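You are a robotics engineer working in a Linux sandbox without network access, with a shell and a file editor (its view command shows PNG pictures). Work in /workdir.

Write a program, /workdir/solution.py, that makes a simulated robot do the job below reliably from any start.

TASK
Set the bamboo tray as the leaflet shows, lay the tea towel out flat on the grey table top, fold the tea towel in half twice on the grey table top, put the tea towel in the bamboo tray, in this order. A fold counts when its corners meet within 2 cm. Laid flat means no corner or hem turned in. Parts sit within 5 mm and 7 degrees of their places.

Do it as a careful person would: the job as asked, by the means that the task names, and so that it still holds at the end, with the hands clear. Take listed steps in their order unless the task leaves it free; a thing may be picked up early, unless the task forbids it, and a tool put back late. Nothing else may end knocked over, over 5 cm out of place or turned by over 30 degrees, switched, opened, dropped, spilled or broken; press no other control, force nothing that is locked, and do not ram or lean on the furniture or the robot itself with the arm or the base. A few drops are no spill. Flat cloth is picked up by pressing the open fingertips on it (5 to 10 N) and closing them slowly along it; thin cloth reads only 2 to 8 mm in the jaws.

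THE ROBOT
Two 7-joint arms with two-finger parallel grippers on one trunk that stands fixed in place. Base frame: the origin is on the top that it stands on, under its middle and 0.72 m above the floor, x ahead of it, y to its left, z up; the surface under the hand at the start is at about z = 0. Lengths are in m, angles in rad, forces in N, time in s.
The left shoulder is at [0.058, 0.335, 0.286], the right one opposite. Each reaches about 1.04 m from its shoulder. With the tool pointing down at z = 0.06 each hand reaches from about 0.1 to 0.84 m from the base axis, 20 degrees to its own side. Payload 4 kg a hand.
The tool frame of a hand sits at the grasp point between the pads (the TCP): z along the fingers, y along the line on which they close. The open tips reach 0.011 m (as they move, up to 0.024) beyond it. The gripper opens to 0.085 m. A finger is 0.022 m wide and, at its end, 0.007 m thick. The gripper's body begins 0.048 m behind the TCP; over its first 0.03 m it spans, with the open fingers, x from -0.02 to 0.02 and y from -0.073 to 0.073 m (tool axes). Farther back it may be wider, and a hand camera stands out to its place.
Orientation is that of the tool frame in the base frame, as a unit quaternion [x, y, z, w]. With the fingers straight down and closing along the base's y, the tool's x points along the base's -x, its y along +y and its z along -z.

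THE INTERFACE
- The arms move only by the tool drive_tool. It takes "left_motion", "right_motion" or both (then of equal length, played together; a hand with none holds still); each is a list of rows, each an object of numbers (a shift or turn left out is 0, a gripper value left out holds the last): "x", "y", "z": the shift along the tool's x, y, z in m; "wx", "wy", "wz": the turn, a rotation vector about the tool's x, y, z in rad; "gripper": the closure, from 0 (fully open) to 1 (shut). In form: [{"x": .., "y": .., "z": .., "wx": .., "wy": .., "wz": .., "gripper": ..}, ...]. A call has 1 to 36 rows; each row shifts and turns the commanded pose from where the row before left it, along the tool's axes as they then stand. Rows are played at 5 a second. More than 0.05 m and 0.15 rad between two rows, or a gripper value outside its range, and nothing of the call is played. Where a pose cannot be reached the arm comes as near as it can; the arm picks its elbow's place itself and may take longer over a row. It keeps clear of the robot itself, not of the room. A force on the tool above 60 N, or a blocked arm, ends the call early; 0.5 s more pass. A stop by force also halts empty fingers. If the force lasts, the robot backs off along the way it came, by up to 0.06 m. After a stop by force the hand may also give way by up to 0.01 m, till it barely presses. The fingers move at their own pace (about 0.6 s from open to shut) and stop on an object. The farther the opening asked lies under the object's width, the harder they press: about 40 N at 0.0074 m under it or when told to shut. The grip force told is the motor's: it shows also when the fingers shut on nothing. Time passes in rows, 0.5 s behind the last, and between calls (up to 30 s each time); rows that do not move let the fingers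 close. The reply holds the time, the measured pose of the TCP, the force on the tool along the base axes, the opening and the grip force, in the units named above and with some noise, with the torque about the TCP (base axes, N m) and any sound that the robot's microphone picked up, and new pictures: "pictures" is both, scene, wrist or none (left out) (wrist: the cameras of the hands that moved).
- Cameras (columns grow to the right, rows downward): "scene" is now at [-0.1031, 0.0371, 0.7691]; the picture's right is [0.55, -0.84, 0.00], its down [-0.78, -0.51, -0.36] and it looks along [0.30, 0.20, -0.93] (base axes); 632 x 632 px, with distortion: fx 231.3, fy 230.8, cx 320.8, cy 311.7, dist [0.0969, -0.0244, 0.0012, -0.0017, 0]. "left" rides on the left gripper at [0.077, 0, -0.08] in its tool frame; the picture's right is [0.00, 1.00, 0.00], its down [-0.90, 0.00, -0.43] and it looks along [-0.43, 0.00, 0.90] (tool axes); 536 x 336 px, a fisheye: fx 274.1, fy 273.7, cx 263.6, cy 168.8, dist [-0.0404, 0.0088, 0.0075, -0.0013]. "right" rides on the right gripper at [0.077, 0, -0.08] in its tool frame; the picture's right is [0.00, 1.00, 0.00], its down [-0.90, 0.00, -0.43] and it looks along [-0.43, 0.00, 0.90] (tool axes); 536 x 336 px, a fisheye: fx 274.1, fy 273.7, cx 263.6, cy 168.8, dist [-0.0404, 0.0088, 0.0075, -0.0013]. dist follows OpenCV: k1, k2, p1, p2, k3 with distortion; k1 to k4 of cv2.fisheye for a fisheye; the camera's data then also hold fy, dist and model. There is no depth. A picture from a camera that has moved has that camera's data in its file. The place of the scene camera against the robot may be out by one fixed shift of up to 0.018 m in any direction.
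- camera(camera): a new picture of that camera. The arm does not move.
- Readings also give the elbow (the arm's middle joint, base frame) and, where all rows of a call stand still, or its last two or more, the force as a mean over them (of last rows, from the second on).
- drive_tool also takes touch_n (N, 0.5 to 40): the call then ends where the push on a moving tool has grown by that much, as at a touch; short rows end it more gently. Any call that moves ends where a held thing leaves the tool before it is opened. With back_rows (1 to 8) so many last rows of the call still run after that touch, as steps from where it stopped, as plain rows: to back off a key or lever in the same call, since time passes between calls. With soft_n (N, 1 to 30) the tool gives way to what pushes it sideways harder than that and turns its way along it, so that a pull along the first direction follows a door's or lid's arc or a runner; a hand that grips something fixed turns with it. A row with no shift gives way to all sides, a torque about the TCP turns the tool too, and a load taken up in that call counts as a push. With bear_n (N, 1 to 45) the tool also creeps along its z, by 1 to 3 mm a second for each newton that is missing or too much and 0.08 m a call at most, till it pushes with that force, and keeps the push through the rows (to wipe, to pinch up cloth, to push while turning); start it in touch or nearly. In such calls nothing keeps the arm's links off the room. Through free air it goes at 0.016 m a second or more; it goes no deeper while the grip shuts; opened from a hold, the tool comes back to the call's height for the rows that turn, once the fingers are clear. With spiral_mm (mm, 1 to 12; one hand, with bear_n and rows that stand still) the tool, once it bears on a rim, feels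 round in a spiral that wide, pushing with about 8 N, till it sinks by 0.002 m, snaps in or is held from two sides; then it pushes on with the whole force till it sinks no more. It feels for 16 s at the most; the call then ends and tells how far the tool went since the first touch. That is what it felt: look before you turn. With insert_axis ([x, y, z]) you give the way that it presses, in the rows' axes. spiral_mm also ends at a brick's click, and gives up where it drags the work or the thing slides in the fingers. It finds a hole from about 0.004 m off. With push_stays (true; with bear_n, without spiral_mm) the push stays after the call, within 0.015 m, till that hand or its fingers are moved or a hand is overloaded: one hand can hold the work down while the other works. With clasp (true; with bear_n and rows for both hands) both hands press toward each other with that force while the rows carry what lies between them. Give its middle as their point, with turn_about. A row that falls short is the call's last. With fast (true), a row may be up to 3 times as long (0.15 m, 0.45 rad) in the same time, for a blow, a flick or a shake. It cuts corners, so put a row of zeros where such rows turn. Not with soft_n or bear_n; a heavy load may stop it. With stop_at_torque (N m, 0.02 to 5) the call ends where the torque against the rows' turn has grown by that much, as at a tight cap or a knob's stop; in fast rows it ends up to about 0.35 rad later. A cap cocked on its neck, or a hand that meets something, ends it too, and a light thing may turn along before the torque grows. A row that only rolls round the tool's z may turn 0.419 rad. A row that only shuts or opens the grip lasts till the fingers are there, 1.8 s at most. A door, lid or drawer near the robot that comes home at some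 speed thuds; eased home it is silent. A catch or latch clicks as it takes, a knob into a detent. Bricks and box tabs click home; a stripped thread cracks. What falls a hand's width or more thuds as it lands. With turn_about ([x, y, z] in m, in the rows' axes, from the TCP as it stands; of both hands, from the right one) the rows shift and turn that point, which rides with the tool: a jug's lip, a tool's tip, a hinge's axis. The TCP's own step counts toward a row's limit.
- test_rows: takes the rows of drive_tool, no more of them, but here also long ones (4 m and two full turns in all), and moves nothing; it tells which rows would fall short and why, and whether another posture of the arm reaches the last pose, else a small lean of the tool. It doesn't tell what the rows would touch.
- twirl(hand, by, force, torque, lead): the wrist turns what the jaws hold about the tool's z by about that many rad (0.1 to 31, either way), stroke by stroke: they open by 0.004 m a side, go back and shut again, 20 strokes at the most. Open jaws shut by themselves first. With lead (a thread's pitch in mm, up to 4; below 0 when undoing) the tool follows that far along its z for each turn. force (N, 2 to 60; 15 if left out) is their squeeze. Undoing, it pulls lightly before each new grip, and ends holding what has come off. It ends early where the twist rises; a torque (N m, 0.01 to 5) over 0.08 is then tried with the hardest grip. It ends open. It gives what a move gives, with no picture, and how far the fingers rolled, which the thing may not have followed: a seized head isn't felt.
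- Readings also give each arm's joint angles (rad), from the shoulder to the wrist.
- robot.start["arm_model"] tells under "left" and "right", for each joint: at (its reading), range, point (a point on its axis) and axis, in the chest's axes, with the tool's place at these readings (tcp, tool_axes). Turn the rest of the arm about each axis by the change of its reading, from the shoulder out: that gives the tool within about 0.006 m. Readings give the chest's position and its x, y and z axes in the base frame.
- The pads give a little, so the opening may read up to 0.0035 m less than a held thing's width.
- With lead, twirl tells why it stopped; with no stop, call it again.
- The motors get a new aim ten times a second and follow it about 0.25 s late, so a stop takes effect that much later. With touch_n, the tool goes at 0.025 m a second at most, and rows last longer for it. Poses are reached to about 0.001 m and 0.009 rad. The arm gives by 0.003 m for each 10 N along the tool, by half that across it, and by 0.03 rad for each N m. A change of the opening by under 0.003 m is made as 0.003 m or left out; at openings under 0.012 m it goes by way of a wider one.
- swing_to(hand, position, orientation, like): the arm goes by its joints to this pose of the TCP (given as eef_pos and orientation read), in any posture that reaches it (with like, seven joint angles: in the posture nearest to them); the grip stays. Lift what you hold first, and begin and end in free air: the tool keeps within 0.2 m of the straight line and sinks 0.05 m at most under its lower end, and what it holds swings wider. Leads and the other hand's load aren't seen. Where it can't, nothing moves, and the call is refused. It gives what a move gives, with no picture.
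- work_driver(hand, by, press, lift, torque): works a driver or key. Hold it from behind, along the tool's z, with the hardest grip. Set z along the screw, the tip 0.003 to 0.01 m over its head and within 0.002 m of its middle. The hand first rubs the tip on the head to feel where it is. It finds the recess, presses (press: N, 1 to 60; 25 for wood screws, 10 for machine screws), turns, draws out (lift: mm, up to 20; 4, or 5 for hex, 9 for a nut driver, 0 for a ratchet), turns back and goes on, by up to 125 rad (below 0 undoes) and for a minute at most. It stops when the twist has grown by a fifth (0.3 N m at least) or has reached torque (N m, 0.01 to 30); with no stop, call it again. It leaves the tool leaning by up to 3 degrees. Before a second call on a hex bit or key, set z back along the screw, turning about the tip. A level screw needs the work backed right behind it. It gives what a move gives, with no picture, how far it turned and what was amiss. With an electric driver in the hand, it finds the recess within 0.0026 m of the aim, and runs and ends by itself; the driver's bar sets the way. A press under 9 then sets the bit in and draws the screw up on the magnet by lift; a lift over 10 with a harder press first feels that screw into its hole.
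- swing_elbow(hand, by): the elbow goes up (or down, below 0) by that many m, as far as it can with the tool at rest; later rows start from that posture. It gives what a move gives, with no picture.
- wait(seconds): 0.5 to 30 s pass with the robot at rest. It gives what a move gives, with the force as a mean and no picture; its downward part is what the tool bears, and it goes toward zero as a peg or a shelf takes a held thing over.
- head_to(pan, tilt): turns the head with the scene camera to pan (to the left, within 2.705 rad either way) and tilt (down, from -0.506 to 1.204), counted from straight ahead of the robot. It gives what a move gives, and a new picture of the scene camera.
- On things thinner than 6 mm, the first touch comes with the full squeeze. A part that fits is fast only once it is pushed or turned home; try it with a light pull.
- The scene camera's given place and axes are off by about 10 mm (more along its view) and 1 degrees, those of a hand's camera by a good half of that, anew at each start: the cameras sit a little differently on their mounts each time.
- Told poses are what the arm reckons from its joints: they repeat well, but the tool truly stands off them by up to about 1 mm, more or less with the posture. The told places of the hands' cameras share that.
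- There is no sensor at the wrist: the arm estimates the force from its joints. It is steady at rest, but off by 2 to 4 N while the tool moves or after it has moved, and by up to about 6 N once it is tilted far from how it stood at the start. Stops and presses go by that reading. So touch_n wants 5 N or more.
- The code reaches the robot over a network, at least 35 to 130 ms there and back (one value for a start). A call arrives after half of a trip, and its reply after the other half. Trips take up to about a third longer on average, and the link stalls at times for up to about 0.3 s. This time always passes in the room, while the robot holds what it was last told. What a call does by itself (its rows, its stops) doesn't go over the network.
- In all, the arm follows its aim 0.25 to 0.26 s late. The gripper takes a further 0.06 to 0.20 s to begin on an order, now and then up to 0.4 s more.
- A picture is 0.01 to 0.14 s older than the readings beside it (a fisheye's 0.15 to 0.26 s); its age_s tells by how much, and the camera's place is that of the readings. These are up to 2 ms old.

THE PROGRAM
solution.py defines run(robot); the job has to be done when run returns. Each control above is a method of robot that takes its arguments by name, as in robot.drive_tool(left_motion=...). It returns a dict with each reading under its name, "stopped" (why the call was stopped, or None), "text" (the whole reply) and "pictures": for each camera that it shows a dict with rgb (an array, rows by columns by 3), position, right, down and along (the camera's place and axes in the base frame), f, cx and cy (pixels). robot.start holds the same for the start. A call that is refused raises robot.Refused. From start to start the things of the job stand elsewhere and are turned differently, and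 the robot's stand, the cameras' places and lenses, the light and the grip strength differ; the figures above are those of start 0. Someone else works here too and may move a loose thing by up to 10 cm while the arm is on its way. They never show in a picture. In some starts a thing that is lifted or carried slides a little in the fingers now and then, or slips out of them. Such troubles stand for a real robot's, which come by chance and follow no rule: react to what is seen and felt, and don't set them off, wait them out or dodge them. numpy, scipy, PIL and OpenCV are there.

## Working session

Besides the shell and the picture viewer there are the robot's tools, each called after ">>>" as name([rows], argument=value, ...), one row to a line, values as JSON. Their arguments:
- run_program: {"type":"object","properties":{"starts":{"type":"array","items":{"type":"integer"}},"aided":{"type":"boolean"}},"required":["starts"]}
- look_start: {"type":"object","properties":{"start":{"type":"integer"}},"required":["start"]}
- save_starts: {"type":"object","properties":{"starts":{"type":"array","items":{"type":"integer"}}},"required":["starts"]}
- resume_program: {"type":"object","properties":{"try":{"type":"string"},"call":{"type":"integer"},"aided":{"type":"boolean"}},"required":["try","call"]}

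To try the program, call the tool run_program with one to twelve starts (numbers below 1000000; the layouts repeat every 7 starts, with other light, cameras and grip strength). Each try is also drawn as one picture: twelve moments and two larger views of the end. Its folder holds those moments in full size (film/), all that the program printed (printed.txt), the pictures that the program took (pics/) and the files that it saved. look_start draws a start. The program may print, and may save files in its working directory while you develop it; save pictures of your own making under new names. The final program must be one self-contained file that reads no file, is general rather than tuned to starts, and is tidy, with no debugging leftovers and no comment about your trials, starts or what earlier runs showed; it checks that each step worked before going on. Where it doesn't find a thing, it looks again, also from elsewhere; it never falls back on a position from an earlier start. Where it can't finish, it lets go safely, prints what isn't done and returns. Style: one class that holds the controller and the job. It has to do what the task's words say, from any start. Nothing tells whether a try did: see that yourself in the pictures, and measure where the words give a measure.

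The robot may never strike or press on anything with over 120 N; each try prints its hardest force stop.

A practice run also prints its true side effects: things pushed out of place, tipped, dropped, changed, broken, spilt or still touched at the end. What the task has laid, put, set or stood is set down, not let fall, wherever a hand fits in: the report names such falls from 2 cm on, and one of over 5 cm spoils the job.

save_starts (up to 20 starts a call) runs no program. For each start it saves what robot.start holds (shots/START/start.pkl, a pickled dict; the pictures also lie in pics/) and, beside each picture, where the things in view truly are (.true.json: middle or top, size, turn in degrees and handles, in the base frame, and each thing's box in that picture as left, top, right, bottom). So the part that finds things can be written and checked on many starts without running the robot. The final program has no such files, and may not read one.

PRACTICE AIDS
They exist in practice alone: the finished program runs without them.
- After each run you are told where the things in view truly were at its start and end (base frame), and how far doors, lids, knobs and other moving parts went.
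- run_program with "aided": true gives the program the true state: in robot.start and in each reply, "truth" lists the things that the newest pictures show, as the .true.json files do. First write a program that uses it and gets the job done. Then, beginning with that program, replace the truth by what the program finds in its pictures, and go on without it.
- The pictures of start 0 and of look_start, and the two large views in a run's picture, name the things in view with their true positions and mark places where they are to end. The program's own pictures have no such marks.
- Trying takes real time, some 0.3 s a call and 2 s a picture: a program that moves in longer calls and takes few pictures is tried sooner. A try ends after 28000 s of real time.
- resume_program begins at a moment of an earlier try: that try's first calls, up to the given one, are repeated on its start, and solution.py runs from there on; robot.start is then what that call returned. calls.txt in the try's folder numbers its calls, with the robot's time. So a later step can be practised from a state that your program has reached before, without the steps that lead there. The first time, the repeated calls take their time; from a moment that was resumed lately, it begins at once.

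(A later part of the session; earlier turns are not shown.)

View /workdir/v/b.png

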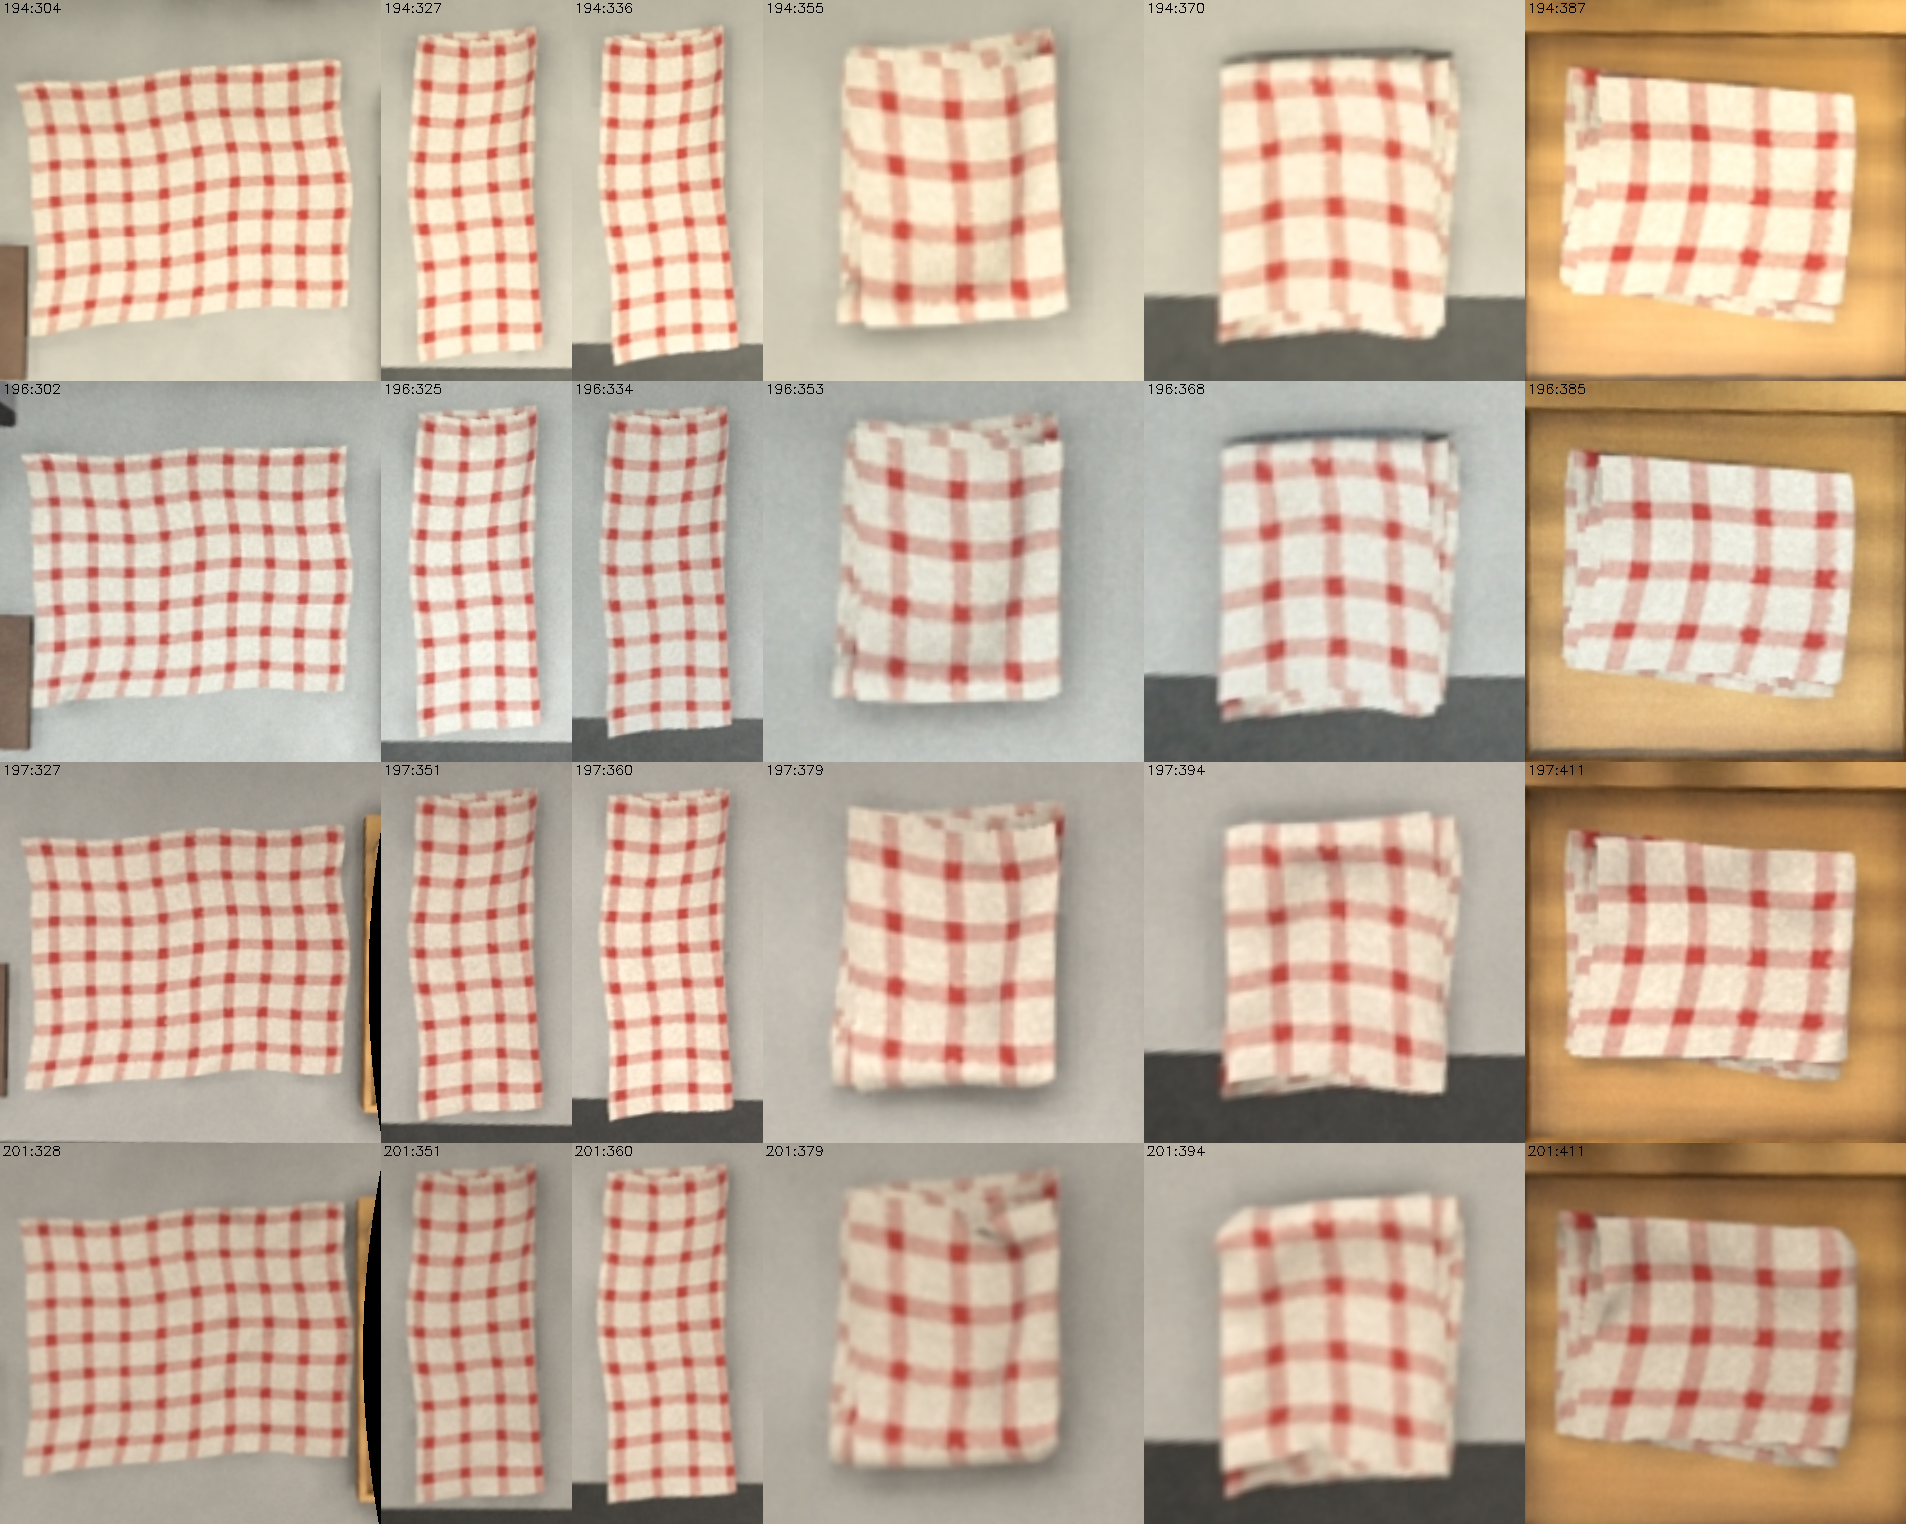

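View /workdir/v/a.png

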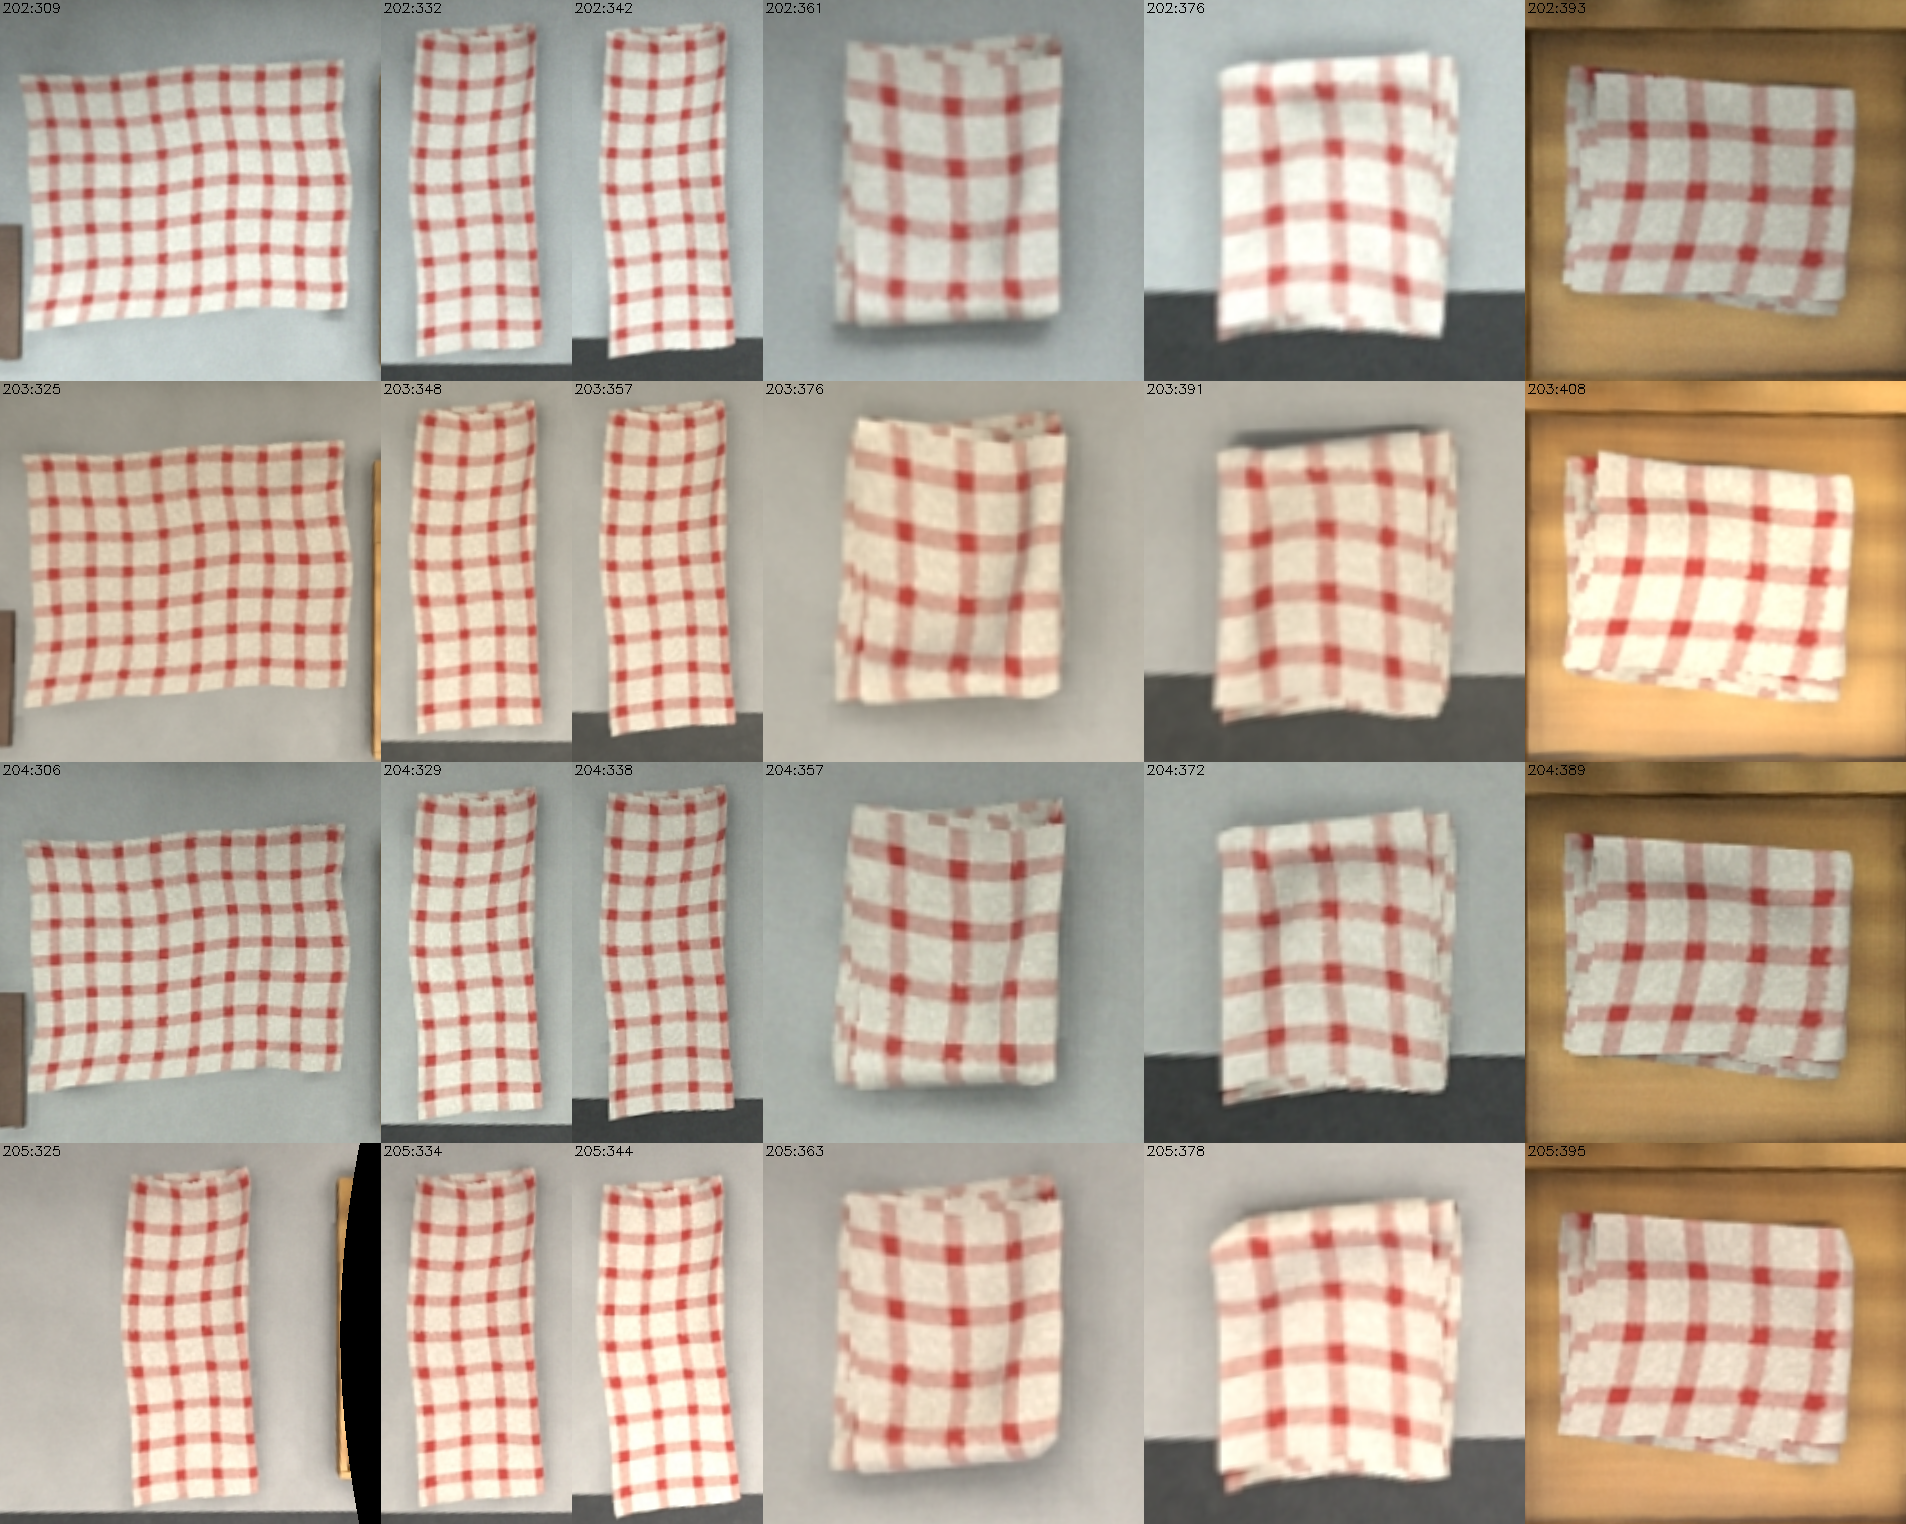

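```bash
cd /workdir && cmp solution.py runs/088_start205/solution.py && echo same && python3 -m py_compile solution.py && echo compiles && wc -l solution.py
```

```text
same
compiles
1578 solution.py
```

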